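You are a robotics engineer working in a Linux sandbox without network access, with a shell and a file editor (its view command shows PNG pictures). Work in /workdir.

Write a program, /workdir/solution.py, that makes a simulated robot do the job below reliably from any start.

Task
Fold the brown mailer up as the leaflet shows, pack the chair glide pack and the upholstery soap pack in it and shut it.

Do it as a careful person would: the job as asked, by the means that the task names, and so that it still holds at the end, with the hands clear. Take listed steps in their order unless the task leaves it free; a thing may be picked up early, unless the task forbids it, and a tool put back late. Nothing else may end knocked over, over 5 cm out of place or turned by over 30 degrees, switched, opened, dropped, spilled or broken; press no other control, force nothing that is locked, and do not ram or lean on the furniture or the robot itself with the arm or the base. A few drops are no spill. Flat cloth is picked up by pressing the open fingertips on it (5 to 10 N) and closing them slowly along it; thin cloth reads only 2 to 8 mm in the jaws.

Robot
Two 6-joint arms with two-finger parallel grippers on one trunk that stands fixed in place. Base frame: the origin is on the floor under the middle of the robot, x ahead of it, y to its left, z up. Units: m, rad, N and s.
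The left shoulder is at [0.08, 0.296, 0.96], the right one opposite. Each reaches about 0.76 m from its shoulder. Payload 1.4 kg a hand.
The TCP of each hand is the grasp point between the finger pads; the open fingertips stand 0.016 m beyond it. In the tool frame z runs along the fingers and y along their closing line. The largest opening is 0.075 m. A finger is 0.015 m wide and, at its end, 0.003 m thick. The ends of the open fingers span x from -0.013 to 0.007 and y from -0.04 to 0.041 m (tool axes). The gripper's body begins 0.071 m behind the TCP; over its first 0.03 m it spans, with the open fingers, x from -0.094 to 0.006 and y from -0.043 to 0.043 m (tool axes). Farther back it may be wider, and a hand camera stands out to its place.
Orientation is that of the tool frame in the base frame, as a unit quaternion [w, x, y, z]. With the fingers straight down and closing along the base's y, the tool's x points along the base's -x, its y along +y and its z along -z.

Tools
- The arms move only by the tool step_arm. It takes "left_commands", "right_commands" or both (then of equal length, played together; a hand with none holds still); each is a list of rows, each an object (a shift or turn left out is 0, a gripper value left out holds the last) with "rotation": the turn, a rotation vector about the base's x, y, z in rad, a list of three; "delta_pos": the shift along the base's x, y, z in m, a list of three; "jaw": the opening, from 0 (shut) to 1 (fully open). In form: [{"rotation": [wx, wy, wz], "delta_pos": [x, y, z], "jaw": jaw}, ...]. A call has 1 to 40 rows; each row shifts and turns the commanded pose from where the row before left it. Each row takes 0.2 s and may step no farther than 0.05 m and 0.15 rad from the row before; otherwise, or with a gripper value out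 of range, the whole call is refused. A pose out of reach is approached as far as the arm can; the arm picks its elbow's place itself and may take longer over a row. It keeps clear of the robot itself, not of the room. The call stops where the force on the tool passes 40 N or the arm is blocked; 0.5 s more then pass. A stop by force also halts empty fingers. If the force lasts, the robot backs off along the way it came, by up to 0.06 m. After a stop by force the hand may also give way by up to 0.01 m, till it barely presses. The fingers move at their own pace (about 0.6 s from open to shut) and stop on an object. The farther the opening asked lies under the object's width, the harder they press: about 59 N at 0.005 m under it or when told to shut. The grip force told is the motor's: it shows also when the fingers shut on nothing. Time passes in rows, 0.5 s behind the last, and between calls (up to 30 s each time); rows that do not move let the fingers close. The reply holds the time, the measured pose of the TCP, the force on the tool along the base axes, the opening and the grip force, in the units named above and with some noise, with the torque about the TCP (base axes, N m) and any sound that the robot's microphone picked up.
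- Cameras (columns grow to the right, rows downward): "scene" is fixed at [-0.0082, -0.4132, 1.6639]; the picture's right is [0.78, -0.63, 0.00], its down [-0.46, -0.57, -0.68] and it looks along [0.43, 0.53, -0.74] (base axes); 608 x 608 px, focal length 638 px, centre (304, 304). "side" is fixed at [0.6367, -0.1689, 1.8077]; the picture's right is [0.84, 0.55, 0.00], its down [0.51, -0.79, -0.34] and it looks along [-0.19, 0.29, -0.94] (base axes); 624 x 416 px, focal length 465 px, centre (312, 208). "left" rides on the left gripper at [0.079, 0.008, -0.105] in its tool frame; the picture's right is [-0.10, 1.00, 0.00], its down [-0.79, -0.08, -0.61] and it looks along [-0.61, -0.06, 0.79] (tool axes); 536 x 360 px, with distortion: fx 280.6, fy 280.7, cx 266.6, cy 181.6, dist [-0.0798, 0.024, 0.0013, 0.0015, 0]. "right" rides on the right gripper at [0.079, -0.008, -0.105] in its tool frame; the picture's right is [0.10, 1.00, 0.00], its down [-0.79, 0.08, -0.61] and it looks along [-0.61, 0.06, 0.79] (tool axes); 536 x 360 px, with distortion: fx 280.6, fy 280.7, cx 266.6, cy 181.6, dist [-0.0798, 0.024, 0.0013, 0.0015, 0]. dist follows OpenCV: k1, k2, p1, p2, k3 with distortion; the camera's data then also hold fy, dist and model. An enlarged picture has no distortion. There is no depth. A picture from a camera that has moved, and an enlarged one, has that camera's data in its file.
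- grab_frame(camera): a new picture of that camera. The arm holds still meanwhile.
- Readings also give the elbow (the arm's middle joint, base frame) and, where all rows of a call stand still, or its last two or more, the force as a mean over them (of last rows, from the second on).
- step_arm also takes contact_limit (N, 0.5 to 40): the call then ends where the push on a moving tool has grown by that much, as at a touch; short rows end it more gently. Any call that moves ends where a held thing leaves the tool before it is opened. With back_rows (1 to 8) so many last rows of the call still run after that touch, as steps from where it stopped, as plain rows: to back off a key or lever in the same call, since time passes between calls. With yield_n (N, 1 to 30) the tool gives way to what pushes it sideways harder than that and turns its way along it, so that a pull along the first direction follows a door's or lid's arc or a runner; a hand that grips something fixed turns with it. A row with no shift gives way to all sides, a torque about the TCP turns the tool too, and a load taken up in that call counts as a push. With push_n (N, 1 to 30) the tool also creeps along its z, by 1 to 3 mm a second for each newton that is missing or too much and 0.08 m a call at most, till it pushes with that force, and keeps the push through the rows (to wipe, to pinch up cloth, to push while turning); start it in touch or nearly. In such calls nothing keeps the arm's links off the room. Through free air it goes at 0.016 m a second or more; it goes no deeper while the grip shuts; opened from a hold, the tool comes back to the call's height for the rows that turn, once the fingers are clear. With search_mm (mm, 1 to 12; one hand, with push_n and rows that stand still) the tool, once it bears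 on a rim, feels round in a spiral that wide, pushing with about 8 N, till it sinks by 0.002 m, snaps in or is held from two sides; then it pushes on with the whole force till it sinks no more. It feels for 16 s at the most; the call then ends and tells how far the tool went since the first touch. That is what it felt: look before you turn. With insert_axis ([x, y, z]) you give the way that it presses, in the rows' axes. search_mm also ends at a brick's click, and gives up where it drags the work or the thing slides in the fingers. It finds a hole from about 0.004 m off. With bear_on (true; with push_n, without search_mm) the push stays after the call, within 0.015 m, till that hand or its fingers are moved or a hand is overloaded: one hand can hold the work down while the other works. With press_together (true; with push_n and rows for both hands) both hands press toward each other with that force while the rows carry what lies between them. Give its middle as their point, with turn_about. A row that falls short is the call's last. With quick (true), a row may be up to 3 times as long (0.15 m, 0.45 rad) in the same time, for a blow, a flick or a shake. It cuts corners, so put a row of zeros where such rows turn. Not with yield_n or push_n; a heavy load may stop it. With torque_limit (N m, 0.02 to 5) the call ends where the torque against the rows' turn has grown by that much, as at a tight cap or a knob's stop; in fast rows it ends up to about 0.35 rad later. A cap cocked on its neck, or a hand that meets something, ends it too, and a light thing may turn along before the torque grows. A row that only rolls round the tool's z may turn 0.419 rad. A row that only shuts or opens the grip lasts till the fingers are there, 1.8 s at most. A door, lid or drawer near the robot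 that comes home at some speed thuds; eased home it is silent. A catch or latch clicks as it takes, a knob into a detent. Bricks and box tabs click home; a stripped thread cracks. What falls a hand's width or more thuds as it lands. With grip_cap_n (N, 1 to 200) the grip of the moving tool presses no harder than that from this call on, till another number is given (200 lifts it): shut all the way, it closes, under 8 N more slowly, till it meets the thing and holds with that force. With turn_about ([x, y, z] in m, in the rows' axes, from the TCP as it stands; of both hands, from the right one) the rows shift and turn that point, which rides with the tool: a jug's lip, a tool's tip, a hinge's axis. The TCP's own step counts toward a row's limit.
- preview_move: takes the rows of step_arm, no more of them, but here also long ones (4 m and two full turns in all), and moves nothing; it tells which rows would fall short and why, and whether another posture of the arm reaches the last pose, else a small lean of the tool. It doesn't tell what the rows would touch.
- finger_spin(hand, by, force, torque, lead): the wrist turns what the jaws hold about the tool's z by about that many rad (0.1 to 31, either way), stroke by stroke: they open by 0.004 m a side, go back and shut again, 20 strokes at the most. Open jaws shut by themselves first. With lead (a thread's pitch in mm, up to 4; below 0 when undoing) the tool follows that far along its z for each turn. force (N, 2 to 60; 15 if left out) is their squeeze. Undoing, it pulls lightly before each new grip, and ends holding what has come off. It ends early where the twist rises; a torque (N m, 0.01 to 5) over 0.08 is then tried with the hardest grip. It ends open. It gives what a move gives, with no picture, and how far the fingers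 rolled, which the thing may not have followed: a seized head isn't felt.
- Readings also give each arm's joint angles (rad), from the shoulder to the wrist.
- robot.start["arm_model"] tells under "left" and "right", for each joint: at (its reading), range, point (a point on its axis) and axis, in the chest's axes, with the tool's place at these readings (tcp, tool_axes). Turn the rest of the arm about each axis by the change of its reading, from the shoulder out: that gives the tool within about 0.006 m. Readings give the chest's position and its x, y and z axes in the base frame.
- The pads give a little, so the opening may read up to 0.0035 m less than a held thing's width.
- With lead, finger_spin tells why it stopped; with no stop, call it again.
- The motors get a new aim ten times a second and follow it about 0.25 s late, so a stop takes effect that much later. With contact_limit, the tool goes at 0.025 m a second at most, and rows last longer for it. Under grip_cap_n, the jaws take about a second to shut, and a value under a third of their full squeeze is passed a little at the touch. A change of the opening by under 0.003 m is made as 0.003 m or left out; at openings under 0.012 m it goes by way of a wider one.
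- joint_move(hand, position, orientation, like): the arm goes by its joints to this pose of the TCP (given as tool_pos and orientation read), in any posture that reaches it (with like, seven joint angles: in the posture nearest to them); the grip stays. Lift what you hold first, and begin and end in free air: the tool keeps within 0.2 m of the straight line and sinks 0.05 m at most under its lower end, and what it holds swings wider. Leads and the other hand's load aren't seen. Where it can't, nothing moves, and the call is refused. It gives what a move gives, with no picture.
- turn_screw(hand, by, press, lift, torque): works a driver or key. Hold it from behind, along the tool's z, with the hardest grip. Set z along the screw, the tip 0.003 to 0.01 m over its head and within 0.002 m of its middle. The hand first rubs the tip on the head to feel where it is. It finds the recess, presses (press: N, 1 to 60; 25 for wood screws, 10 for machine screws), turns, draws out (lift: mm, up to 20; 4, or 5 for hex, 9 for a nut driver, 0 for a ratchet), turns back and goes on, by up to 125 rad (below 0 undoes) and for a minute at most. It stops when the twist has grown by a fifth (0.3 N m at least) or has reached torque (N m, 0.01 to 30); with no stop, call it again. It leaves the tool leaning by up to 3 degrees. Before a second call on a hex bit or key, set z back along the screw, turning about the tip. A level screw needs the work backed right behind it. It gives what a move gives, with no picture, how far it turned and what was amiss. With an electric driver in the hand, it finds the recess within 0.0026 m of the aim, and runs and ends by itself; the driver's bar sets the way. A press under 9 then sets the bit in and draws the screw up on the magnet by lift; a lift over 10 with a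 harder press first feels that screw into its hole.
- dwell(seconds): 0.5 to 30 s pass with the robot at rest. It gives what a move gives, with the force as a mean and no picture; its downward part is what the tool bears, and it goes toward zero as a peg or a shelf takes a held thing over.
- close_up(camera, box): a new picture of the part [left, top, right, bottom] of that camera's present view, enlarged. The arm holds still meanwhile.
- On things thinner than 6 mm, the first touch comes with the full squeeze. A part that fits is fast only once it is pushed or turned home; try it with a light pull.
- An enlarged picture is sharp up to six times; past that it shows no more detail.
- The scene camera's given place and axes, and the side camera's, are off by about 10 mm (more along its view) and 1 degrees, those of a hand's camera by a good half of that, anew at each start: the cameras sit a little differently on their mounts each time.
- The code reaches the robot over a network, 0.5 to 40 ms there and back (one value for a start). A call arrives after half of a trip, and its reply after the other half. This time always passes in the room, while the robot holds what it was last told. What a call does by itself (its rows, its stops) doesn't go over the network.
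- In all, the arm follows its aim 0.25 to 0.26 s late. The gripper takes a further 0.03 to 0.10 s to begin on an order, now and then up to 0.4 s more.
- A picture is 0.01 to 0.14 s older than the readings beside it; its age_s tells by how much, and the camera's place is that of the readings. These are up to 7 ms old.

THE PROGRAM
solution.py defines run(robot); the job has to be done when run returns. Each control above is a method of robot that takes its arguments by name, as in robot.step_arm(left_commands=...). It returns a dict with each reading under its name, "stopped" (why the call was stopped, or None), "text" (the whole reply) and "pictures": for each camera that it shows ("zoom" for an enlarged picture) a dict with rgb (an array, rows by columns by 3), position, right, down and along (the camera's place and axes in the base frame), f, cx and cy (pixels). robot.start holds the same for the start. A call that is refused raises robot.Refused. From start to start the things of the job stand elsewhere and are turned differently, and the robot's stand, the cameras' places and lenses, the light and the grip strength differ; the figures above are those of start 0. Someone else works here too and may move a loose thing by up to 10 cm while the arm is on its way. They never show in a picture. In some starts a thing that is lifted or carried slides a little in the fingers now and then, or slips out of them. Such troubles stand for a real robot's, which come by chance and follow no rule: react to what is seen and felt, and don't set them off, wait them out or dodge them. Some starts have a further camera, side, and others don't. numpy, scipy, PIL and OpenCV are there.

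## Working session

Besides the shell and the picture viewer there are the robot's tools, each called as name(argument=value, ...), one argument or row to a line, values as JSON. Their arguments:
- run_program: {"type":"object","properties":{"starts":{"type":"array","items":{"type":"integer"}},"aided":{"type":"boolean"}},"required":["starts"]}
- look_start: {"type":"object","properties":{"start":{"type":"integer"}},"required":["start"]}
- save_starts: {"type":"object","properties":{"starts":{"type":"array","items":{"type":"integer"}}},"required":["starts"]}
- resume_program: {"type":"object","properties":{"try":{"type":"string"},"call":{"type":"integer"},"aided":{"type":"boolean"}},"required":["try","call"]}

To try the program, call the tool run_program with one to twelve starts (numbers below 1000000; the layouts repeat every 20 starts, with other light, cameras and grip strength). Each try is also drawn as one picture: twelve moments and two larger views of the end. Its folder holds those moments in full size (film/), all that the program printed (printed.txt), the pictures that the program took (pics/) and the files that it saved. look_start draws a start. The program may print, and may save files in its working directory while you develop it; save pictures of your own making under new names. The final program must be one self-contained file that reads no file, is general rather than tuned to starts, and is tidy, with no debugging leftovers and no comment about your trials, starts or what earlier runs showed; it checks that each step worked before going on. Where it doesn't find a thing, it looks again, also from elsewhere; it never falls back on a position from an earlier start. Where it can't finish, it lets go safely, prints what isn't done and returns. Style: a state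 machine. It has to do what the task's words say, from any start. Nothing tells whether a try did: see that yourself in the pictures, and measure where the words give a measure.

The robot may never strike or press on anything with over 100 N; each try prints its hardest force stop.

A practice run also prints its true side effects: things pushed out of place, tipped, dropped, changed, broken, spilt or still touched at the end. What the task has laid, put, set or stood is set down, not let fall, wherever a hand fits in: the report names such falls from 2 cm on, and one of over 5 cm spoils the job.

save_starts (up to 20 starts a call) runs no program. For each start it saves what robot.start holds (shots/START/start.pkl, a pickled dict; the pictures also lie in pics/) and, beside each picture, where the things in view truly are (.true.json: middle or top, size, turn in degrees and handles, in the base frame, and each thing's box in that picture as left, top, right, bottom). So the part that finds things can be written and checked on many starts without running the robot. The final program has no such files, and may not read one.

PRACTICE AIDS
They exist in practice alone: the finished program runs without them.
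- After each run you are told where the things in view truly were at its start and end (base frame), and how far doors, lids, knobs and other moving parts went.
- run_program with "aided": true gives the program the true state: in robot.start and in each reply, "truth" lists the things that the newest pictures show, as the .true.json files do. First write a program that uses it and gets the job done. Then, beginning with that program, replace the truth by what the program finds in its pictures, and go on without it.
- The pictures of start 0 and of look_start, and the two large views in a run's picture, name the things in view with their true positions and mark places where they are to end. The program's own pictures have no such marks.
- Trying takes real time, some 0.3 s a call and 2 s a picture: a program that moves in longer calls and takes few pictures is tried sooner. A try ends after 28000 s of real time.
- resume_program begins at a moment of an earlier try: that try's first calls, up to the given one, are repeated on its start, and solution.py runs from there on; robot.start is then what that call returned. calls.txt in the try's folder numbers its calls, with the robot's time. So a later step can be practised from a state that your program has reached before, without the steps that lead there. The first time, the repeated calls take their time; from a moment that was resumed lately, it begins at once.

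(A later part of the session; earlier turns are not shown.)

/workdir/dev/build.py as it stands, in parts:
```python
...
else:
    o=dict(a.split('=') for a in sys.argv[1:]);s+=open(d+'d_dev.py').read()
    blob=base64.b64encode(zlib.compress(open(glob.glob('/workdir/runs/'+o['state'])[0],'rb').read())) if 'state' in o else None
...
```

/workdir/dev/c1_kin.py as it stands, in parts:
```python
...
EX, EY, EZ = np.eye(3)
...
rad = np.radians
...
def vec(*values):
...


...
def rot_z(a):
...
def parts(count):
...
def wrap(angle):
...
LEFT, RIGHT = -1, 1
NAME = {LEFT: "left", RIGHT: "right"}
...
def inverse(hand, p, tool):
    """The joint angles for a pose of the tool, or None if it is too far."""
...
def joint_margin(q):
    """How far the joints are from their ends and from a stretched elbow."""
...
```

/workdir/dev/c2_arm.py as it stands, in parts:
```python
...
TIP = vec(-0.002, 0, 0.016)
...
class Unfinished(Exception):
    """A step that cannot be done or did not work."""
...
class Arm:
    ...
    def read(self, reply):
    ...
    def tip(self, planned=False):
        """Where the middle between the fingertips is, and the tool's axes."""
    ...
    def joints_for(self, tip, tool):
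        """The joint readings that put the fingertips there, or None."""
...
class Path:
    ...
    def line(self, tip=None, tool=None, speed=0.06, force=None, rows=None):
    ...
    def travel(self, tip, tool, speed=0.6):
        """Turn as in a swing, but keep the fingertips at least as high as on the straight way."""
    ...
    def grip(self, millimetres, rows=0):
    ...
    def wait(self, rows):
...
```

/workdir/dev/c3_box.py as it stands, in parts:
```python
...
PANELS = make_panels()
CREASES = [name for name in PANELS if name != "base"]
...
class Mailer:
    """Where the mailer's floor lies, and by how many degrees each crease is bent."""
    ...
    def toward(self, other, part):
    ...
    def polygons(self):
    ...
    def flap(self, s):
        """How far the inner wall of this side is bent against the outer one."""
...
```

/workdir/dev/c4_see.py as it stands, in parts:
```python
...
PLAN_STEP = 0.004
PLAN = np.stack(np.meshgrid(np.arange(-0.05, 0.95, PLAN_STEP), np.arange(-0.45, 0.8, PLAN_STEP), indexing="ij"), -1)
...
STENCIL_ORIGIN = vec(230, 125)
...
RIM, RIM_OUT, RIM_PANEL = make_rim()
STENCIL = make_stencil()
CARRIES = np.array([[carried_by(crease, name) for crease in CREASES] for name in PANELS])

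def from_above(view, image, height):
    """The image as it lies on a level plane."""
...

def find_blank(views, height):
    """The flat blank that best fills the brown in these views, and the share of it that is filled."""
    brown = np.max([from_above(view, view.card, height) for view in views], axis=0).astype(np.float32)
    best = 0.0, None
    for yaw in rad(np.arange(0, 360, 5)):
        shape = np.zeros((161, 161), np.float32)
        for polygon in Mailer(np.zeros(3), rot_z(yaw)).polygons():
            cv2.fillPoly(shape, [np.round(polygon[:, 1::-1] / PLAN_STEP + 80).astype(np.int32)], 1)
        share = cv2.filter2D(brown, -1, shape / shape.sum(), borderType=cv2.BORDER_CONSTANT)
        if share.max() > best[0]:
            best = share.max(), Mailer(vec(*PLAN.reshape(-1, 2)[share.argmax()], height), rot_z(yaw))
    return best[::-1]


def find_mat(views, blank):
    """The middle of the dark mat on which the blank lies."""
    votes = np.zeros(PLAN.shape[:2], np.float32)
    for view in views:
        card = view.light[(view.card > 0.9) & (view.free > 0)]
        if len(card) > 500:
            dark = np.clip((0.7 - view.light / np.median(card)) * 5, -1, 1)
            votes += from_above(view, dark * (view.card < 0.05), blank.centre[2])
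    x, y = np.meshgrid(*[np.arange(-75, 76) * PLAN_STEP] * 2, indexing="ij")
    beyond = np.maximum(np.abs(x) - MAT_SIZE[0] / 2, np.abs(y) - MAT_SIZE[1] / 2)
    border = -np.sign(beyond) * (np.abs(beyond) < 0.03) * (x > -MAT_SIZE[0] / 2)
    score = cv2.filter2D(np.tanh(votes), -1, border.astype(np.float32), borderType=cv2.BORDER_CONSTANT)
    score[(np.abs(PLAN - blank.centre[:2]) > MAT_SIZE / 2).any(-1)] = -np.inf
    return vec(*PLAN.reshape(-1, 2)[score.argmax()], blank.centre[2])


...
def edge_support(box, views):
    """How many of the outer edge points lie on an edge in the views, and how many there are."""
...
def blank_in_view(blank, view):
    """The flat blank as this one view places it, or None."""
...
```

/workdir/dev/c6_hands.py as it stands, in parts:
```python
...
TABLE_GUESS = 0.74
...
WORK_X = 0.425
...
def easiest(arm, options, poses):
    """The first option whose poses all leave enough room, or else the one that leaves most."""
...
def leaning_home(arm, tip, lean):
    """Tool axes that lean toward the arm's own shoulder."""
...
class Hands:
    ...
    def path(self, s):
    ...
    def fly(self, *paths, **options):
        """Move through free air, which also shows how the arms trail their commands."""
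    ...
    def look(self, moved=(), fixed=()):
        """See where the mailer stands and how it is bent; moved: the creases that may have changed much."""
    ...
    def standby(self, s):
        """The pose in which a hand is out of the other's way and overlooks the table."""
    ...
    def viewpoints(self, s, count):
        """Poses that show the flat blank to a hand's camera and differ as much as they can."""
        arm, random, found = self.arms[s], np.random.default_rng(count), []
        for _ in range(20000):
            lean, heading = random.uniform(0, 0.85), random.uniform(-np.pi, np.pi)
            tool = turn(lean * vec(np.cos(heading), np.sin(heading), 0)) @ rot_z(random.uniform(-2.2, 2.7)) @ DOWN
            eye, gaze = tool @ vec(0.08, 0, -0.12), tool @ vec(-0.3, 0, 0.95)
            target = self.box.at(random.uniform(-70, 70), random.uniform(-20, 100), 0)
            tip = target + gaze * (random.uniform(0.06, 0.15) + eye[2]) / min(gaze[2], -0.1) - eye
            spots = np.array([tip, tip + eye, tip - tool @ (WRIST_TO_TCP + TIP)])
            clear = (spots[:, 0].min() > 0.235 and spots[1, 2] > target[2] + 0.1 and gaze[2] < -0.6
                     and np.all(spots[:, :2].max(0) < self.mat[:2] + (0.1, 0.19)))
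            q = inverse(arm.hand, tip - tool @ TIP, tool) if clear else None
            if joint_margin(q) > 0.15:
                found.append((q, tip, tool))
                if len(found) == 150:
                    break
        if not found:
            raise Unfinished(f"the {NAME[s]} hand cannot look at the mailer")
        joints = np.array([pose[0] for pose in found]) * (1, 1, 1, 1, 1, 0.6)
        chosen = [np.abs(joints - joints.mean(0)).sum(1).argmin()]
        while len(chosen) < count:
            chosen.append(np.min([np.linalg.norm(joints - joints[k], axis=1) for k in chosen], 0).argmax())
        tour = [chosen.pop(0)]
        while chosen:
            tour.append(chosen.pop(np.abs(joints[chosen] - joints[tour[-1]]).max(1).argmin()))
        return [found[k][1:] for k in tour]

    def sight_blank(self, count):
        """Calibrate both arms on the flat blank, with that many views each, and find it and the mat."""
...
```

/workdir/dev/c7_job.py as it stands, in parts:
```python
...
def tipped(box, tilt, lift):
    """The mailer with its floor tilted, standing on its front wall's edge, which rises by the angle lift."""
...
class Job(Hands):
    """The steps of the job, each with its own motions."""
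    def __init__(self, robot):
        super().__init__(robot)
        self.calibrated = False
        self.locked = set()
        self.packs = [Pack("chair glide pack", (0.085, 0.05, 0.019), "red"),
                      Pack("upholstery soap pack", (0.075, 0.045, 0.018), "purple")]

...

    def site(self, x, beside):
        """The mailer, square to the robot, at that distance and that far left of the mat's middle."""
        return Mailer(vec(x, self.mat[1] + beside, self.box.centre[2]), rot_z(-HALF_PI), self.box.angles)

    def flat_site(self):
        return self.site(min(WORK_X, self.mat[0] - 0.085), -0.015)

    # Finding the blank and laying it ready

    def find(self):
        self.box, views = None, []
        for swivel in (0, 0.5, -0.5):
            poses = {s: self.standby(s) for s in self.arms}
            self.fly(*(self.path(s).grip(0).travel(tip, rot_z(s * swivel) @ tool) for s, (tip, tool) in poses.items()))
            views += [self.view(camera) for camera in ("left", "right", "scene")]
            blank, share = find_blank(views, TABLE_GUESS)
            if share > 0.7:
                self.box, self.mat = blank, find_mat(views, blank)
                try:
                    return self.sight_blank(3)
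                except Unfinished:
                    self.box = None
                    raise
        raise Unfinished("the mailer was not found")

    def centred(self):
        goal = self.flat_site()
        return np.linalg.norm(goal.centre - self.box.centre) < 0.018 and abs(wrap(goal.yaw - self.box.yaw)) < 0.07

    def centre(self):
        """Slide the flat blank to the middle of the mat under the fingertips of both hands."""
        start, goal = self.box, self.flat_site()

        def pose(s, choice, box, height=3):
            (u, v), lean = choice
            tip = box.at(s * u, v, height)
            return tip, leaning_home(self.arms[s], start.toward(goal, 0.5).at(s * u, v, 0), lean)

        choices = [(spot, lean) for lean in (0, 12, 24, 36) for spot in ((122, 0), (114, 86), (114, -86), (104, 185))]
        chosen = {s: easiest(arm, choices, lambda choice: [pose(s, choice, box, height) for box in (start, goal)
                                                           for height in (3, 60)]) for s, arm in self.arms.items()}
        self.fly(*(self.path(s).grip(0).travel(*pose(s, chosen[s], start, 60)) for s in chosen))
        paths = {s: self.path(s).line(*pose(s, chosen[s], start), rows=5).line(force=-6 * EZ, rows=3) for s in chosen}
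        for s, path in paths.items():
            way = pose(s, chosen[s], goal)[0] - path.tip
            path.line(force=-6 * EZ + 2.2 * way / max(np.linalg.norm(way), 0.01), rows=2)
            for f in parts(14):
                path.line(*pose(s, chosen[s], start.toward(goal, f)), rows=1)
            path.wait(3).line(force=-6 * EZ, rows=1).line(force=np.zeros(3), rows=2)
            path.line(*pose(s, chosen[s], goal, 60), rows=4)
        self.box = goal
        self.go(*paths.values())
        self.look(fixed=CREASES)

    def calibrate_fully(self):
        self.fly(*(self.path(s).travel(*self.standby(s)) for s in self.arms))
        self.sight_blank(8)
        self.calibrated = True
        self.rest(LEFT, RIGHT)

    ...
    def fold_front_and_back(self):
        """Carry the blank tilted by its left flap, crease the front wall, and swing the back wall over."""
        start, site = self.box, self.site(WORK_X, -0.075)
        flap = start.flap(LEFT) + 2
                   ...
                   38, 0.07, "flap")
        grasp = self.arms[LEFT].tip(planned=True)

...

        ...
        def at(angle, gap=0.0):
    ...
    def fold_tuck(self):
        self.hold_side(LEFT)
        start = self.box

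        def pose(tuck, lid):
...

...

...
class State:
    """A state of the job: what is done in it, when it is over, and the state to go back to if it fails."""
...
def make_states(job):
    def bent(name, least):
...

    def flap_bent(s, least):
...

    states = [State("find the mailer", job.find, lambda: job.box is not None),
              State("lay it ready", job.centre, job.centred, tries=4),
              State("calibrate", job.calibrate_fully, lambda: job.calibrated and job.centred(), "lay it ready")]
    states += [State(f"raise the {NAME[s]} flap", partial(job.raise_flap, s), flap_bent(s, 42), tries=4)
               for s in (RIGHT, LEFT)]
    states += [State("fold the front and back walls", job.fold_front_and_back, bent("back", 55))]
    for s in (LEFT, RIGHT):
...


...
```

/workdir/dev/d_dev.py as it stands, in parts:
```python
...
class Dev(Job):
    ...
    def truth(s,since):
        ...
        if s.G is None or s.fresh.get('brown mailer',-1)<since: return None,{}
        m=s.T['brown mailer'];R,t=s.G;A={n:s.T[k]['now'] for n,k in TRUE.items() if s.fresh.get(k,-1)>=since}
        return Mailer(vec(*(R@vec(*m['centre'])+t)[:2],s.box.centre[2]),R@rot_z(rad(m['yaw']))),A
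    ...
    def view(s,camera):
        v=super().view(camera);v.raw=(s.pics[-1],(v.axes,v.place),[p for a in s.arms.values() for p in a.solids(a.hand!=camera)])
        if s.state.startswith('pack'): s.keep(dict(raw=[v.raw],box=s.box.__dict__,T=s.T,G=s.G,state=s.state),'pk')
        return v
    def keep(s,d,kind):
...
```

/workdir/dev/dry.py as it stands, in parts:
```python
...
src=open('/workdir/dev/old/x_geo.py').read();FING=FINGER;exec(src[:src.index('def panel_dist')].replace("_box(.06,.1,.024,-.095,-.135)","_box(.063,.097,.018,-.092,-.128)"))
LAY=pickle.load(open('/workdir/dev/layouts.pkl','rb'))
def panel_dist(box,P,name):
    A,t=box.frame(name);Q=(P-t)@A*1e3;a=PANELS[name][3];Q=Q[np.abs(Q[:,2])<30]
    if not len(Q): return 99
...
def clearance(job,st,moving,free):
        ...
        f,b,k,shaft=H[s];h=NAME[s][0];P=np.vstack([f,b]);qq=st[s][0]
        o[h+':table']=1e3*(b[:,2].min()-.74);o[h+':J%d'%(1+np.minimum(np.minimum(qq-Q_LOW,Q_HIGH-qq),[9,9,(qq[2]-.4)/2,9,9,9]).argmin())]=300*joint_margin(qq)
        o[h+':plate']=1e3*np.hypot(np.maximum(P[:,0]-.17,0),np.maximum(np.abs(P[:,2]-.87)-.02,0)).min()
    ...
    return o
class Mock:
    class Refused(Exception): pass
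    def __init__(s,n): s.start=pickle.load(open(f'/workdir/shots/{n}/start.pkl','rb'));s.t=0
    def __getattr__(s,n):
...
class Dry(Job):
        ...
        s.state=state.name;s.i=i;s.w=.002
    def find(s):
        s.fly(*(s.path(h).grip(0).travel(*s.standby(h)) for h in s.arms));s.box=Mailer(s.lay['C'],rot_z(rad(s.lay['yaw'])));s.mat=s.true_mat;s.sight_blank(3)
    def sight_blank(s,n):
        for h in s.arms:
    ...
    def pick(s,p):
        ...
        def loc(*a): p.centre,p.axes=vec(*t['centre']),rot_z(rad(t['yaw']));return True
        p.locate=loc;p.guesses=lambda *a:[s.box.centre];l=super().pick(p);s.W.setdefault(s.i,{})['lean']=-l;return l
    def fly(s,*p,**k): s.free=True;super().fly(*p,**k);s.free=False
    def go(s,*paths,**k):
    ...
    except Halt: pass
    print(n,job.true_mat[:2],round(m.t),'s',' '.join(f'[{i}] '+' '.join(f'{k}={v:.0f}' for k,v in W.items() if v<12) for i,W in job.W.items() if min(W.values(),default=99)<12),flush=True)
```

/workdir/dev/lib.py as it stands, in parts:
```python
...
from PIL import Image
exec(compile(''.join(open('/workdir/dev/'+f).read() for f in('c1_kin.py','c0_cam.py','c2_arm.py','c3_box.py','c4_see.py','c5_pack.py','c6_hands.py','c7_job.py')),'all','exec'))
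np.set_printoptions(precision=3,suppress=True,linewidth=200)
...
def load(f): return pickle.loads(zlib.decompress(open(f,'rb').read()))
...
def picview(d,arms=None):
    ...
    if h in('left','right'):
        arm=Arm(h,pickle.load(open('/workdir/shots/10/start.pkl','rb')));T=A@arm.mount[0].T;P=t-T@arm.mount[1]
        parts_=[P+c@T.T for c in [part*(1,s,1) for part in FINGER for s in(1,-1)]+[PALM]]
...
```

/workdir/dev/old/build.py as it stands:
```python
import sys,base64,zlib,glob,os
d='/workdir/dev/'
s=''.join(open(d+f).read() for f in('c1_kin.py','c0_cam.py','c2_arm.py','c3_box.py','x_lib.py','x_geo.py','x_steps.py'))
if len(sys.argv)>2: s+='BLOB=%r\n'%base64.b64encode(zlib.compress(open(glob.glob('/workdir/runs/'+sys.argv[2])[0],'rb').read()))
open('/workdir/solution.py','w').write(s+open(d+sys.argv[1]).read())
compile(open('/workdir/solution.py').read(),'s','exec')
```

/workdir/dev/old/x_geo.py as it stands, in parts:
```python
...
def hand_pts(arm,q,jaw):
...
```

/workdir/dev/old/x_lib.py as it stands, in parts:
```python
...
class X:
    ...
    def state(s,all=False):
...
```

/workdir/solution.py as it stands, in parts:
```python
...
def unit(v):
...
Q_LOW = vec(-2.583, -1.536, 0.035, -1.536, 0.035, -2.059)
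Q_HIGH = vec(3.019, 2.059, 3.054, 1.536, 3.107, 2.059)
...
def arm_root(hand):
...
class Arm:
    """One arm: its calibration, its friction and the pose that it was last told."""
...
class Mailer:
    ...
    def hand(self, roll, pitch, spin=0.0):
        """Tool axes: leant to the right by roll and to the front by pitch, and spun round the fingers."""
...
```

View /workdir/v/a.png

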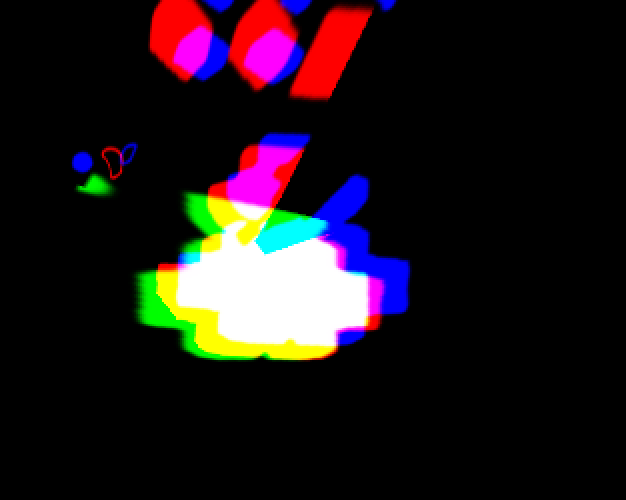

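```bash
cd /workdir/dev; python3 - <<'EOF'
import re
def sub(f,a,b,cnt=1):
    s=open(f).read();assert a in s,(f,a);open(f,'w').write(s.replace(a,b,cnt))
s=open('c4_see.py').read()
i,j=s.index('def find_blank'),s.index('def find_mat')
s=s[:i]+'''def find_blank(view, height):
    """The flat blank that best fits the brown in this view."""
    brown = from_above(view, 2 * view.card - 1, height).astype(np.float32)
    best = -np.inf, None
    for yaw in rad(np.arange(0, 360, 6)):
        shape = np.zeros((161, 161), np.float32)
        for polygon in Mailer(np.zeros(3), rot_z(yaw)).polygons():
            cv2.fillPoly(shape, [np.round(polygon[:, 1::-1] / PLAN_STEP + 80).astype(np.int32)], 1)
        fit = cv2.filter2D(brown, -1, shape / shape.sum(), borderType=cv2.BORDER_CONSTANT)
        if fit.max() > best[0]:
            best = fit.max(), Mailer(vec(*PLAN.reshape(-1, 2)[fit.argmax()], height), rot_z(yaw))
    return best[1]


'''+s[j:]
s=s.replace('''CARRIES = ''','''OUTLINE = np.array([(*point, 0) for point, out in zip(RIM, RIM_OUT)
                    if STENCIL[tuple(np.round(point + 3 * out + STENCIL_ORIGIN).astype(int)[::-1].clip(0, (419, 459)))] < 0])
CARRIES = ''')
open('c4_see.py','w').write(s)
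sub('c6_hands.py','''            q = inverse(arm.hand, tip - tool @ TIP, tool) if clear else None
            if joint_margin(q) > 0.15:
''','''            q = inverse(arm.hand, tip - tool @ TIP, tool) if clear else None
            if joint_margin(q) > 0.15 and shows_outline(tool @ arm.mount[0], tip + eye):
''')
sub('c6_hands.py','''        for _ in range(20000):
''','''
        def shows_outline(axes, place):
            x, y, z = ((self.box.centre + OUTLINE @ self.box.axes.T / 1000 - place) @ axes).T
            seen = OUTLINE[(np.abs(x) < 0.85 * z) & (y > -0.55 * z) & (y < np.minimum(np.abs(x) - 0.2 * z, 0.2 * z))]
            return len(seen) > 140 and np.linalg.eigvalsh(np.cov(seen[:, :2].T))[0] > 55 ** 2

        for _ in range(20000):
''')
sub('c6_hands.py','len(found) == 150','len(found) == 15 * count')
s=open('c7_job.py').read()
i,j=s.index('    def find(self)'),s.index('    def centred')
s=s[:i]+'''    def find(self):
        self.box = None
        for swivel in (0, 0.5, -0.5):
            poses = {s: self.standby(s) for s in self.arms}
            self.fly(*(self.path(s).grip(0).travel(tip, rot_z(s * swivel) @ tool) for s, (tip, tool) in poses.items()))
            for camera in ("left", "right", "scene"):
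                view = self.view(camera)
                blank = blank_in_view(find_blank(view, TABLE_GUESS), view)
                if blank is not None:
                    self.box = Mailer(vec(*blank.centre[:2], TABLE_GUESS), rot_z(blank.yaw))
                    self.mat = find_mat([view], self.box)
                    self.sight_blank(3)
                    self.found = True
                    return
        raise Unfinished("the mailer was not found")

'''+s[j:]
s=s.replace("self.calibrated = False","self.found = self.calibrated = False").replace("lambda: job.box is not None","lambda: job.found")
open('c7_job.py','w').write(s)
sub('d_dev.py',"if s.fresh.get(k,-1)>=since}","if k in s.T and s.fresh.get(k,-1)>=since}")
sub('d_dev.py',"        if s.state.startswith('pack'): s.keep(","        if s.state.startswith(('find','calib')): s.keep(dict(raw=[v.raw],box=s.box and s.box.__dict__,T=s.T,cam=camera),'cal')\n        if s.state.startswith('pack'): s.keep(")
EOF
cat > t.py <<'EOF'
from lib import *
V=[picview('/workdir/runs/064_start%d/pics/'%n+f) for n in (10,3) for f in('002_left','003_right','004_scene')]
for v in V:
    t0=time.time();b=find_blank(v,.74);g=blank_in_view(b,v);print(b.centre,np.degrees(b.yaw),g and (g.centre,np.degrees(g.yaw),edge_support(g,[v]),find_mat([v],Mailer(vec(*g.centre[:2],.74),rot_z(g.yaw)))),time.time()-t0)
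L=pickle.load(open('layouts.pkl','rb'))
class R: start=pickle.load(open('/workdir/shots/10/start.pkl','rb'))
j=Job(R);print(len(OUTLINE))
for n in(10,3,2,9,17):
    j.box=Mailer(L[n]['C'],rot_z(rad(L[n]['yaw'])));j.mat=L[n]['mat']
    for c in(3,8):
        if c==8: j.box=j.flat_site()
        for s in(LEFT,RIGHT):
            t0=time.time();P=j.viewpoints(s,c);print(n,c,s,round(time.time()-t0,1),len({tuple(p[0]) for p in P}),np.round([p[0][2]-.74 for p in P],2))
EOF
OMP_NUM_THREADS=1 python3 t.py
```

```text
[0.358 0.262 0.74 ] -96.0 (array([0.351, 0.264, 0.742]), np.float64(-93.38569609989712), (np.int64(363), np.int64(385)), array([0.498, 0.29 , 0.74 ])) 1.9179248809814453
[0.35  0.286 0.74 ] -90.00000000000001 (array([0.347, 0.267, 0.742]), np.float64(-89.7395001329999), (np.int64(281), np.int64(328)), array([0.322, 0.314, 0.74 ])) 1.888395071029663
[0.382 0.21  0.74 ] -90.00000000000001 (array([0.369, 0.229, 0.758]), np.float64(-92.02829373861069), (np.int64(424), np.int64(466)), array([0.518, 0.25 , 0.74 ])) 1.8171699047088623
[0.314 0.13  0.74 ] -59.99999999999999 (array([0.316, 0.14 , 0.74 ]), np.float64(-62.48252221922082), (np.int64(357), np.int64(414)), array([0.334, 0.09 , 0.74 ])) 1.99082612991333
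[0.334 0.162 0.74 ] -59.99999999999999 (array([0.333, 0.146, 0.747]), np.float64(-60.27790826313102), (np.int64(337), np.int64(351)), array([0.358, 0.098, 0.74 ])) 1.8911373615264893
[0.33  0.162 0.74 ] -59.99999999999999 None 1.894425392150879
452
10 3 -1 0.1 3 [0.14 0.08 0.1 ]
10 3 1 0.6 3 [0.11 0.14 0.09]
10 8 -1 0.4 8 [0.11 0.14 0.14 0.11 0.07 0.15 0.09 0.1 ]
10 8 1 2.0 8 [0.14 0.13 0.13 0.12 0.13 0.1  0.13 0.11]
3 3 -1 0.2 3 [0.1  0.1  0.13]
3 3 1 0.3 3 [0.12 0.13 0.12]
3 8 -1 0.6 8 [0.13 0.14 0.14 0.09 0.11 0.13 0.1  0.12]
3 8 1 0.5 8 [0.09 0.11 0.1  0.09 0.07 0.08 0.14 0.12]
2 3 -1 0.4 3 [0.11 0.08 0.13]
2 3 1 0.4 3 [0.12 0.1  0.1 ]
2 8 -1 0.4 8 [0.14 0.13 0.1  0.11 0.13 0.14 0.11 0.09]
2 8 1 0.8 8 [0.1  0.09 0.14 0.12 0.09 0.08 0.11 0.15]
9 3 -1 0.1 3 [0.11 0.1  0.13]
9 3 1 0.4 3 [0.14 0.11 0.11]
9 8 -1 0.3 8 [0.11 0.15 0.12 0.15 0.14 0.07 0.14 0.11]
9 8 1 0.6 8 [0.14 0.13 0.14 0.07 0.13 0.14 0.13 0.12]
17 3 -1 0.1 3 [0.14 0.15 0.14]
17 3 1 1.1 3 [0.11 0.1  0.09]
17 8 -1 0.4 8 [0.15 0.09 0.15 0.12 0.07 0.08 0.14 0.08]
17 8 1 2.0 8 [0.1  0.14 0.13 0.07 0.13 0.08 0.12 0.1 ]
```

```bash
cd /workdir/dev; cat > ed.py <<'EOF'
def sub(f,a,b,cnt=1):
    f='/workdir/dev/'+f;s=open(f).read();assert a in s,(f,a);open(f,'w').write(s.replace(a,b,cnt))
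def between(f,a,b,new):
    f='/workdir/dev/'+f;s=open(f).read();i=s.index(a);j=s.index(b,i+1) if b else len(s);open(f,'w').write(s[:i]+new+s[j:])
EOF
python3 - <<'EOF'
from ed import *
sub('c6_hands.py',"self.mat[:2] + (0.1, 0.19)","self.box.centre[:2] + (0.17, 0.16)")
sub('c7_job.py',"                    self.mat = find_mat([view], self.box)\n","")
EOF
python3 build.py STOP=5 LOUD=ready,raise
```

```text
(no output)
```

run_program(
  starts=[3],
  aided=true,
)

```text
start 3: the program ran to its end; ended at 292 s after 98 calls; force stops 0; side effects: none; picture: runs/065_start3/film.png
truly, at the start (base frame, m): brown mailer middle [0.337, 0.144, 0.741], turned -59.0 degrees; chair glide pack middle [0.479, -0.332, 0.749], turned -25.0 degrees; brown mailer inside top [0.34, 0.146, 0.743], turned -59.0 degrees; upholstery soap pack middle [0.568, -0.197, 0.749], turned -113.0 degrees; brown mailer front wall middle [0.262, 0.098, 0.741], turned to 0.0 degrees (shut 90.0, open 0.0); brown mailer left front ear middle [0.203, 0.197, 0.741], turned to -0.0 degrees (shut 90.0, open 0.0); brown mailer left outer wall middle [0.271, 0.251, 0.741], turned to -0.0 degrees (shut 90.0, open 0.0); brown mailer back wall middle [0.412, 0.19, 0.741], turned to -0.0 degrees (shut 90.0, open 0.0); brown mailer right front ear middle [0.323, 0.001, 0.741], turned to -0.0 degrees (shut 90.0, open 0.0); brown mailer right outer wall middle [0.402, 0.037, 0.741], turned to -0.0 degrees (shut 90.0, open 0.0); brown mailer left wall top middle [0.253, 0.28, 0.741], turned to 0.0 degrees (shut 90.0, open 0.0); brown mailer left back ear middle [0.351, 0.287, 0.741], turned to 0.0 degrees (shut 90.0, open 0.0); brown mailer right back ear middle [0.471, 0.091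, 0.741], turned to 0.0 degrees (shut 90.0, open 0.0); brown mailer right wall top middle [0.42, 0.008, 0.741], turned to 0.0 degrees (shut 90.0, open 0.0); brown mailer left inner wall middle [0.235, 0.31, 0.741], turned to 0.0 degrees (shut 90.0, open 0.0); brown mailer lid middle [0.485, 0.235, 0.741], turned to -0.0 degrees (shut 90.0, open 0.0)
truly, at the end (base frame, m): brown mailer middle [0.308, 0.087, 0.741], turned -86.0 degrees; chair glide pack middle [0.479, -0.332, 0.749], turned -25.0 degrees; brown mailer inside top [0.312, 0.087, 0.743], turned -86.0 degrees; upholstery soap pack middle [0.568, -0.197, 0.749], turned -113.0 degrees; brown mailer right inner wall middle [0.32, -0.091, 0.773], turned to 4.6 degrees (shut 90.0, open 0.0); brown mailer left inner wall middle [0.297, 0.264, 0.773], turned to 20.9 degrees (shut 90.0, open 0.0); brown mailer right wall top middle [0.319, -0.072, 0.745], turned to 50.0 degrees (shut 90.0, open 0.0); brown mailer left wall top middle [0.298, 0.245, 0.745], turned to 37.8 degrees (shut 90.0, open 0.0); brown mailer left outer wall middle [0.3, 0.211, 0.742], turned to 0.8 degrees (shut 90.0, open 0.0); brown mailer right outer wall middle [0.316, -0.038, 0.742], turned to 0.8 degrees (shut 90.0, open 0.0); teal lint roller middle [0.4, 0.405, 0.832], turned -90.0 degrees; brown mailer left back ear middle [0.387, 0.207, 0.742], turned to 0.0 degrees (shut 90.0, open 0.0); brown mailer right back ear middle [0.402, -0.022, 0.742], turned to 0.1 degrees (shut 90.0, open 0.0); brown mailer right front ear middle [0.229, -0.034, 0.742], turned to 0.0 degrees (shut 90.0, open 0.0); brown mailer left front ear middle [0.214, 0.196, 0.742], turned to 0.0 degrees (shut 90.0, open 0.0); white tray middle [0.285, -0.285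, 0.752], turned -90.0 degrees
truly, parts that move: brown mailer front wall turns from 90 (shut) to 0 (open) degrees: 0 at the start, 0 to 0.1 on the way, 0.1 at the end; brown mailer left front ear turns from 90 (shut) to 0 (open) degrees: -0 at the start, -0 to -0 on the way, 0 at the end; brown mailer left outer wall turns from 90 (shut) to 0 (open) degrees: -0 at the start, -0 to 4.2 on the way, 0.8 at the end; brown mailer back wall turns from 90 (shut) to 0 (open) degrees: -0 at the start, -0 to -0 on the way, 0 at the end; brown mailer right front ear turns from 90 (shut) to 0 (open) degrees: -0 at the start, -0 to 0.1 on the way, 0 at the end; brown mailer right outer wall turns from 90 (shut) to 0 (open) degrees: -0 at the start, -0 to 6.8 on the way, 0.8 at the end; brown mailer left wall top turns from 90 (shut) to 0 (open) degrees: 0 at the start, 0 to 75.2 on the way, 37.8 at the end; brown mailer left back ear turns from 90 (shut) to 0 (open) degrees: 0 at the start, 0 to 0.1 on the way, 0 at the end
[0] find the mailer call 0 t0
  cal 6 [0.39]
  gauge (12,0,-4) -0.4 mat [0.398 0.098 0.736]
[1] lay it ready call 17 t56
    l(-115,85,61) d(-1,-1,1) f(0,-0,-1) w0 r(122,1,58) d(0,1,-2) f(0,-0,1) w0
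    l(-115,91,59) d(-1,5,-1) f(1,-1,0) w0 r(122,4,59) d(-0,4,-1) f(-0,-1,0) w0
    l(-193,18,135) d(2,1,-0) f(-0,-0,1) w0 r(195,18,133) d(0,1,-2) f(0,-0,0) w0
  look8 484/505 moved(-8,16)y10.4  | err(1,-1)y-0.2 
[1] lay it ready call 23 t74
    l(-114,86,60) d(0,-0,-0) f(0,0,1) w0 r(123,-1,60) d(1,-1,0) f(-0,0,-0) w0
    l(-116,90,60) d(-2,4,0) f(1,-1,-0) w0 r(123,5,57) d(1,5,-3) f(-1,-1,1) w0
    l(-193,16,134) d(2,-1,-1) f(-0,-0,0) w0 r(193,18,135) d(-2,1,-0) f(1,0,1) w0
  look9 467/489 moved(-4,7)y4.5  | err(1,-2)y-0.1 
[1] lay it ready call 29 t89
    l(-114,87,61) d(-0,1,1) f(0,0,0) w0 r(121,1,61) d(-1,1,1) f(-0,0,0) w0
    l(-116,91,60) d(-2,5,0) f(1,-0,-0) w0 r(123,5,58) d(1,5,-2) f(-0,-1,1) w0
    l(-196,18,137) d(-1,1,2) f(1,-0,-1) w0 r(194,18,134) d(-1,1,-1) f(0,0,1) w0
  look10 464/491 moved(-3,5)y3.4  | err(1,-2)y-0.2 
[2] calibrate call 35 t105
  cal 16 [0.79]
  gauge (7,-3,2) -0.4 mat [0.39  0.094 0.742]
[3] raise the right flap call 73 t215
    l(-64,9,98) d(-0,-1,1) f(0,0,0) w0
    l(-35,6,3) d(-5,-4,-0) f(1,1,-12) w0
    r(209,0,73) d(2,0,1) f(-0,-0,-0) w44
    r(191,-1,41) d(6,-1,-2) f(-5,0,-1) w45 ro=7 rt=11 ri=10
    r(182,-1,51) d(8,-1,-3) f(-5,-0,-1) w45 ro=4 rt=24 ri=15
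    r(121,-1,40) d(8,-1,1) f(-3,-0,-1) w44 ro=1 rt=97
    r(191,3,99) d(-2,3,-1) f(0,-1,-0) w44 rt=50 ri=5
    l(-66,16,103) d(1,6,-2) f(-1,-1,1) w0
    l(-190,28,135) d(2,0,-0) f(-1,0,1) w0
    r(197,2,135) d(1,-1,-0) f(-0,-0,-0) w0
  look27 442/467 moved(-1,-0)y0.1 rt=51 | err(-1,-0)y0.1 rt:50 ri:5
[4] raise the left flap call 86 t254
    r(66,9,98) d(1,-1,1) f(-0,-0,-0) w0
    r(37,10,2) d(7,-0,-1) f(-1,-0,-12) w0
    l(-207,-0,74) d(0,-0,1) f(0,-0,-1) w45
    l(-191,-1,43) d(-5,-1,-0) f(6,0,-2) w46 lo=4 lt=14 li=14
    l(-178,-1,54) d(-4,-1,-1) f(5,-0,-2) w46 lo=0 lt=29 li=22
    l(-121,-3,38) d(-7,-3,-0) f(3,0,0) w46 lt=75 li=43
    l(-193,5,99) d(-1,5,-1) f(0,-1,1) w45 lt=38 li=21
    r(63,13,105) d(-4,3,-0) f(1,-1,1) w0
    r(198,2,135) d(2,0,-0) f(-1,-0,-1) w0
    l(-192,28,135) d(0,1,0) f(0,0,0) w0
  look28 421/452 moved(1,1)y0.0 lt=54 | err(1,1)y0.1 ri:5 lt:38 li:21
HALT
calls 98 t292 real 285
```

```bash
cd /workdir/dev; python3 - <<'EOF'
from ed import *
between('c7_job.py','    def site(self','    # Finding the blank','''    def site(self, x, beside, turned=0.0):
        """The mailer at that distance from the robot, that far left of the mat's middle and turned to the right."""
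        return Mailer(vec(x, self.mat[1] + beside, self.box.centre[2]), rot_z(-rad(90 + turned)), self.box.angles)

    def flat_site(self):
        """Where the flat blank has most room; with its right flap raised it can lie farther right."""
        return self.site(min(WORK_X, self.mat[0] - 0.085), -0.07 if self.box.flap(RIGHT) > 30 else -0.015)

''')
between('c7_job.py','    def centre(self)','    def calibrate_fully','''    def centre(self):
        """Slide the blank to its site under the fingertips: of both hands, or of the left one past a raised flap."""
        start, goal = self.box, self.flat_site()
        spots = {s: [(s * 122, 0), (s * 114, 86), (s * 104, 185)] for s in self.arms}
        if start.flap(RIGHT) > 30:
            spots = {LEFT: [(-100, 86), (-100, 0)], RIGHT: [(45, 60)]}

        def pose(s, choice, box, height=3):
            spot, lean = choice
            return box.at(*spot, height), leaning_home(self.arms[s], start.toward(goal, 0.5).at(*spot, 0), lean)

        chosen = {s: easiest(self.arms[s], [(spot, lean) for lean in (12, 24, 36) for spot in spots[s]],
                             lambda choice: [pose(s, choice, box, height) for box in (start, goal) for height in (3, 70)])
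                  for s in spots}
        self.fly(*(self.path(s).grip(0).travel(*pose(s, chosen[s], start, 70)) for s in chosen))
        paths = {s: self.path(s).line(*pose(s, chosen[s], start), rows=5).line(force=-6 * EZ, rows=3) for s in chosen}
        ends = {s: pose(s, chosen[s], goal)[0] for s in chosen}
        for s, path in paths.items():
            path.line(force=-6 * EZ + 3 * (ends[s] - path.tip) / max(np.linalg.norm(ends[s] - path.tip), 0.005), rows=2)
            for f in parts(14):
                path.line(*pose(s, chosen[s], start.toward(goal, f)), rows=1)
        self.box = goal
        self.go(*(path.wait(2) for path in paths.values()))
        lags = {s: (ends[s] - self.arms[s].tip()[0]) * (1, 1, 0) for s in chosen}
        self.go(*(self.path(s).line(ends[s] + lags[s], rows=3).wait(2).line(ends[s], force=-6 * EZ, rows=1)
                  .line(force=np.zeros(3), rows=2).line(ends[s] + 0.07 * EZ, rows=4) for s in chosen))
        self.look(fixed=CREASES)

''')
between('c7_job.py','    states += [State(f"raise the {NAME[s]} flap"','    states += [State("fold the front and back','''    states += [State("raise the right flap", partial(job.raise_flap, RIGHT), flap_bent(RIGHT, 42), tries=4),
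               State("make room on the left", job.centre, job.centred, tries=4),
               State("raise the left flap", partial(job.raise_flap, LEFT), flap_bent(LEFT, 42), tries=4)]
''')
sub('c7_job.py',"start, site = self.box, self.site(WORK_X, -0.075)","start = self.box\n        site = self.site(max(0.41, self.mat[0] - 0.11), -0.075, np.interp(self.mat[1], (0.17, 0.3), (0, 20)))")
sub('c7_job.py',"< 0.018 and abs(wrap(goal.yaw - self.box.yaw)) < 0.07","< 0.016 and abs(wrap(goal.yaw - self.box.yaw)) < 0.08")
sub('dry.py',"def find(s):\n","def find(s):\n        s.found=True\n")
sub('dry.py',"LAY=pickle.load(open('/workdir/dev/layouts.pkl','rb'))","""LAY=pickle.load(open('/workdir/dev/layouts.pkl','rb'))
for k,m in zip(range(20,24),((.382,.294),(.52,.294),(.534,.098),(.534,.22))):
    l=LAY[0];d=vec(*m,.74)-l['mat'];LAY[k]=dict(C=l['C']+d,yaw=l['yaw'],mat=l['mat']+d,packs={n:dict(p,centre=p['centre']+d*[.3,1,0]) for n,p in l['packs'].items()}) if isinstance(LAY,dict) else None""")
sub('dry.py',"f'/workdir/shots/{n}/start.pkl'","f'/workdir/shots/{n%20}/start.pkl'")
EOF
cat > dr.sh <<'EOF'
#!/bin/bash
# dr.sh first last layouts...
export OMP_NUM_THREADS=1; cd /workdir/dev; a=$1; b=$2; shift 2; L=("$@"); h=$(( (${#L[@]}+1)/2 ))
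python3 dry.py $a $b ${L[@]:0:$h} > /tmp/d1.txt 2>&1 & python3 dry.py $a $b ${L[@]:$h} > /tmp/d2.txt 2>&1; wait; cat /tmp/d1.txt /tmp/d2.txt | grep -v "^Trace\|^Unfin"
EOF
chmod +x dr.sh; python3 build.py; time ./dr.sh 1 99 9 3 2 4 10 17 20 21 23 15
```

```text
9 [0.534 0.146] 900 s [4] hands=7 [17] l~tuck=6 lean=-39 [18] lean=-42 l~tuck=6
3 [0.382 0.098] 902 s [4] hands=-10 [7] r:plate=5 [9] l:roller=0 [11] l:roller=11 [17] l~tuck=6 lean=-32 [18] lean=-32 l~tuck=6
  File "solution.py", line 1049, in let_go
  File "solution.py", line 1020, in backed_out
  File "solution.py", line 419, in line
fold the front and back walls: a place is out of the left hand's reach: [0.451 0.337 0.845] [-0.259  1.078  0.813  1.584  1.116 -0.44 ]
2 [0.382 0.194] 301 s [4] hands=-8
  File "solution.py", line 1342, in fold_front_and_back
  File "solution.py", line 1299, in tilt
  File "solution.py", line 419, in line
fold the front and back walls: a place is out of the left hand's reach: [0.462 0.344 0.772] [-0.238  1.359  0.553  1.619  1.162 -0.573]
4 [0.386 0.25 ] 255 s [4] hands=8
  File "solution.py", line 1233, in <genexpr>
  File "solution.py", line 446, in travel
  File "solution.py", line 428, in swing
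make room on the left: a place is out of the right hand's reach: [0.461 0.234 0.81 ] None
10 [0.486 0.294] 168 s 
  File "solution.py", line 1323, in fold_front_and_back
  File "solution.py", line 1000, in come_to
  File "solution.py", line 428, in swing
fold the front and back walls: a place is out of the right hand's reach: [0.306 0.212 0.82 ] None
17 [0.434 0.294] 222 s 
  File "solution.py", line 1323, in fold_front_and_back
  File "solution.py", line 1000, in come_to
  File "solution.py", line 428, in swing
fold the front and back walls: a place is out of the right hand's reach: [0.306 0.212 0.82 ] None
20 [0.382 0.294] 219 s 
  File "solution.py", line 1233, in <genexpr>
  File "solution.py", line 446, in travel
  File "solution.py", line 428, in swing
make room on the left: a place is out of the right hand's reach: [0.485 0.234 0.81 ] None
21 [0.52  0.294] 173 s 
  File "solution.py", line 1049, in let_go
  File "solution.py", line 1020, in backed_out
  File "solution.py", line 419, in line
fold the front and back walls: a place is out of the left hand's reach: [0.48  0.36  0.845] [-0.231  1.307  0.538  1.649  1.13  -0.484]
23 [0.534 0.22 ] 305 s [6] l:J4=-3
  File "solution.py", line 1342, in fold_front_and_back
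  File "solution.py", line 1299, in tilt
  File "solution.py", line 419, in line
fold the front and back walls: a place is out of the left hand's reach: [0.462 0.344 0.772] [-0.238  1.359  0.553  1.619  1.162 -0.573]
15 [0.434 0.25 ] 256 s 
real	1m19.203s
user	2m4.920s
sys	0m1.147s
```

```bash
cd /workdir/dev; python3 - <<'EOF'
from ed import *
sub('dry.py',"class Mock:","""import inspect
BAD={}
_jf=Arm.joints_for
def jf(a,tip,tool):
    q=_jf(a,tip,tool);fr=sys._getframe(1)
    if fr.f_code.co_name not in('line','swing'): return q
    m=300*joint_margin(q);what='J%d'%(1+np.minimum(np.minimum(q-Q_LOW,Q_HIGH-q),[9,9,(q[2]-.4)/2,9,9,9]).argmin()) if q is not None else 'far'
    d=0
    while q is None or q[2]<.4: d+=.005;q=_jf(a,tip+d*unit(arm_root(a.hand)-tip),tool);m=-d*1e3;what='far'
    if m<15:
        while fr.f_code.co_name in('line','swing','travel','swivel','come_to','backed_out','pinch','tilt','<genexpr>','follow'): fr=fr.f_back
        k=f'{fr.f_code.co_name}:{fr.f_lineno}:{a.hand[0]}{what}';BAD[k]=min(BAD.get(k,99),m)
    return np.clip(q,Q_LOW,Q_HIGH)
Arm.joints_for=jf
class Mock:""")
sub('dry.py',"o[h+':J%d'%(1+np.minimum(np.minimum(qq-Q_LOW,Q_HIGH-qq),[9,9,(qq[2]-.4)/2,9,9,9]).argmin())]=300*joint_margin(qq)","")
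sub('dry.py',"default=99)<12),flush=True)","default=99)<12),'\\n     ',' '.join(f'{k}={v:.0f}' for k,v in BAD.items()),flush=True);BAD.clear()")
sub('dry.py',";s.W.setdefault(s.i,{})['lean']=-l",";s.W.setdefault(s.i,{})['lean']=-l if l>36 else 99")
EOF
time ./dr.sh 1 99 10 17 15 21 20 1; grep -n "def fold_front_and_back\|def hold_front\|def centre" ../solution.py
```

```text
10 [0.486 0.294] 905 s [6] l:roller=2 [7] r:plate=0 [16] r:tray=10 [17] l~tuck=6 [18] r~right wing=7 r~right top=11 r~right inner=10 l~tuck=6 
      centre:1233:rfar=-145 centre:1234:rfar=-135 centre:1237:rfar=-135 centre:1239:rfar=-135 centre:1243:rfar=-180 fold_front_and_back:1294:lJ4=-48 fold_front_and_back:1323:rfar=-30 fold_front_and_back:1323:rJ3=1 fold_front_and_back:1327:rfar=-35 fold_front_and_back:1342:lJ4=-19 let_go:1043:lJ4=0 let_go:1049:lfar=-40 push_over:1387:lfar=-10 stow:1576:rfar=-45 stow:1577:rfar=-40 stow:1578:rfar=-35 stow:1581:rfar=-45 stow:1581:rJ3=0 pick:1553:rJ3=10 pick:1567:rJ3=10 stow:1577:rJ3=4
17 [0.434 0.294] 898 s [7] r:plate=0 [9] l:roller=6 [16] r:tray=10 [17] l~tuck=6 [18] r~right top=11 r~right inner=10 l~tuck=6 
      fold_front_and_back:1323:rfar=-30 fold_front_and_back:1323:rJ3=1 fold_front_and_back:1327:rfar=-35 fold_front_and_back:1342:lJ4=-38 fold_front_and_back:1342:lfar=-40 let_go:1043:lJ4=-0 let_go:1049:lfar=-40 push_over:1387:lfar=-10 stow:1576:rfar=-45 stow:1577:rfar=-40 stow:1578:rfar=-35 stow:1581:rfar=-45 stow:1581:rJ3=0 stow:1577:rJ3=4
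15 [0.434 0.25 ] 899 s [7] r:plate=0 [9] l:roller=5 [17] l~tuck=6 [18] l~tuck=6 
      fold_front_and_back:1342:lJ4=-25 let_go:1043:lJ4=0 let_go:1049:lfar=-45 stow:1576:rfar=-5 stow:1581:rJ3=4 stow:1581:rfar=-5 push_over:1387:lJ4=2
21 [0.52  0.294] 911 s [6] l:roller=3 [7] r:plate=0 [16] r:tray=10 [17] l~tuck=6 [18] r:tray=8 r~right top=11 r~right inner=10 l~tuck=6 
      centre:1233:rfar=-160 centre:1234:rfar=-155 centre:1237:rfar=-155 centre:1239:rfar=-150 centre:1243:rfar=-215 fold_front_and_back:1294:lfar=-15 fold_front_and_back:1323:rfar=-30 fold_front_and_back:1323:rJ3=1 fold_front_and_back:1327:rfar=-35 let_go:1049:lJ4=-15 let_go:1049:lfar=-15 push_over:1387:lfar=-10 stow:1576:rfar=-45 stow:1577:rfar=-40 stow:1578:rfar=-35 stow:1581:rfar=-45 stow:1581:rJ3=0 stow:1577:rJ3=4
20 [0.382 0.294] 896 s [7] r:plate=0 [9] l:roller=0 [11] l:roller=10 [16] r:tray=10 [17] l~tuck=6 [18] r~right top=11 r~right inner=10 l~tuck=6 
      fold_front_and_back:1323:rfar=-30 fold_front_and_back:1323:rJ3=1 fold_front_and_back:1327:rfar=-35 fold_front_and_back:1342:lJ4=-38 fold_front_and_back:1342:lfar=-40 let_go:1043:lJ4=0 let_go:1049:lfar=-40 push_over:1387:lfar=-10 stow:1576:rfar=-45 stow:1577:rfar=-40 stow:1578:rfar=-35 stow:1581:rfar=-45 stow:1581:rJ3=0 pick:1553:rJ3=14 pick:1567:rJ3=14 stow:1577:rJ3=4
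1 [0.482 0.246] 901 s [7] r:plate=0 [17] l~tuck=6 [18] l~tuck=6 
      fold_front_and_back:1294:lJ4=13 fold_front_and_back:1342:lJ4=-11 let_go:1043:lJ4=0 let_go:1049:lJ4=-40 let_go:1049:lfar=-40 stow:1576:rfar=-10 stow:1577:rJ3=9 stow:1578:rJ3=15 stow:1581:rJ3=3 stow:1581:rfar=-10 push_over:1387:lJ4=8
1215:    def centred(self):
1219:    def centre(self):
1289:    def fold_front_and_back(self):
1354:    def hold_front(self, s):
real	1m23.960s
user	2m41.028s
sys	0m2.322s
```

```bash
cd /workdir/dev; cat > t.py <<'EOF'
import sys;sys.argv=['x','0','0']
exec(open('dry.py').read());Arm.joints_for=_jf
m=Mock(10);job=Dry(m);job.box=Mailer(vec(0,0,.74),np.eye(3));R=job.arms[RIGHT];Lf=job.arms[LEFT]
def clear(arm,tip,tool,box,skip=('front',)):
    q=arm.joints_for(tip,tool)
    if q is None: return None
    f,b,k,sh=hand_pts(arm,q,0);P=np.vstack([f,b]);d={n:panel_dist(box,P,n) for n in PANELS if n not in skip};n=min(d,key=d.get)
    return round(300*joint_margin(q)),n,round(d[n]),'tab',round(1e3*(b[:,2].min()-.74)),'plate',round(1e3*np.hypot(np.maximum(P[:,0]-.17,0),np.maximum(np.abs(P[:,2]-.87)-.02,0)).min())
for my,turned in((.1,0),(.294,0),(.294,10)):
  job.mat=vec(.45,my,.74);site=job.site(.41,-.075,turned).bent({'left top':55,'right top':55});tb=tipped(site,55,0).bent({'front':55})
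  print(my,turned)
  for u,o in((20,(15,8,90)),(40,(22,8,90)),(50,(25,15,45)),(60,(30,15,45)),(60,(25,25,0)),(60,(35,25,0)),(60,(30,20,20)),(70,(30,12,60))):
    tool=site.hand(*o);tip=site.at(u,-85,3);print('  ',u,o,clear(R,tip,tool,tb),clear(R,tip-.11*tool[:,2],tool,tipped(site,50,28).bent({'front':30})))
EOF
OMP_NUM_THREADS=1 python3 t.py
```

```text
0.1 0
   20 (15, 8, 90) (229, 'base', 24, 'tab', 78, 'plate', 76) (230, 'base', 99, 'tab', 183, 'plate', 88)
   40 (22, 8, 90) (257, 'right inner', 18, 'tab', 63, 'plate', 76) (263, 'right inner', 61, 'tab', 164, 'plate', 83)
   50 (25, 15, 45) (245, 'base', 21, 'tab', 49, 'plate', 45) (217, 'base', 99, 'tab', 145, 'plate', 18)
   60 (30, 15, 45) (217, 'right front ear', 17, 'tab', 39, 'plate', 51) (184, 'right inner', 71, 'tab', 131, 'plate', 15)
   60 (25, 25, 0) (181, 'right inner', 19, 'tab', 46, 'plate', 20) (135, 'base', 99, 'tab', 137, 'plate', 0)
   60 (35, 25, 0) (151, 'right inner', 0, 'tab', 39, 'plate', 24) (86, 'right inner', 40, 'tab', 120, 'plate', 0)
   60 (30, 20, 20) (193, 'right front ear', 18, 'tab', 40, 'plate', 30) (149, 'right inner', 64, 'tab', 129, 'plate', 0)
   70 (30, 12, 60) (219, 'right front ear', 9, 'tab', 41, 'plate', 71) (195, 'right inner', 61, 'tab', 134, 'plate', 42)
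0.294 0
   20 (15, 8, 90) (30, 'base', 24, 'tab', 78, 'plate', 76) (61, 'base', 99, 'tab', 183, 'plate', 88)
   40 (22, 8, 90) (114, 'right inner', 18, 'tab', 63, 'plate', 76) (142, 'right inner', 61, 'tab', 164, 'plate', 83)
   50 (25, 15, 45) (151, 'base', 21, 'tab', 49, 'plate', 45) (185, 'base', 99, 'tab', 145, 'plate', 18)
   60 (30, 15, 45) (178, 'right front ear', 17, 'tab', 39, 'plate', 51) (215, 'right inner', 71, 'tab', 131, 'plate', 15)
   60 (25, 25, 0) (197, 'right inner', 19, 'tab', 46, 'plate', 20) (232, 'base', 99, 'tab', 137, 'plate', 0)
   60 (35, 25, 0) (223, 'right inner', 0, 'tab', 39, 'plate', 24) (254, 'right inner', 40, 'tab', 120, 'plate', 0)
   60 (30, 20, 20) (194, 'right front ear', 18, 'tab', 40, 'plate', 30) (234, 'right inner', 64, 'tab', 129, 'plate', 0)
   70 (30, 12, 60) (179, 'right front ear', 9, 'tab', 41, 'plate', 71) (213, 'right inner', 61, 'tab', 134, 'plate', 42)
0.294 10
   20 (15, 8, 90) None (9, 'base', 99, 'tab', 183, 'plate', 81)
   40 (22, 8, 90) (96, 'right inner', 18, 'tab', 63, 'plate', 63) (128, 'right inner', 61, 'tab', 164, 'plate', 69)
   50 (25, 15, 45) (140, 'base', 21, 'tab', 49, 'plate', 29) (174, 'base', 99, 'tab', 145, 'plate', 0)
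   60 (30, 15, 45) (171, 'right front ear', 17, 'tab', 39, 'plate', 32) (209, 'right inner', 71, 'tab', 131, 'plate', 0)
   60 (25, 25, 0) (185, 'right inner', 19, 'tab', 46, 'plate', 10) (207, 'base', 99, 'tab', 137, 'plate', 0)
   60 (35, 25, 0) (216, 'right inner', 0, 'tab', 39, 'plate', 11) (207, 'right inner', 40, 'tab', 120, 'plate', 0)
   60 (30, 20, 20) (187, 'right front ear', 18, 'tab', 40, 'plate', 15) (225, 'right inner', 64, 'tab', 129, 'plate', 0)
   70 (30, 12, 60) (173, 'right front ear', 9, 'tab', 41, 'plate', 46) (209, 'right inner', 61, 'tab', 134, 'plate', 4)
```

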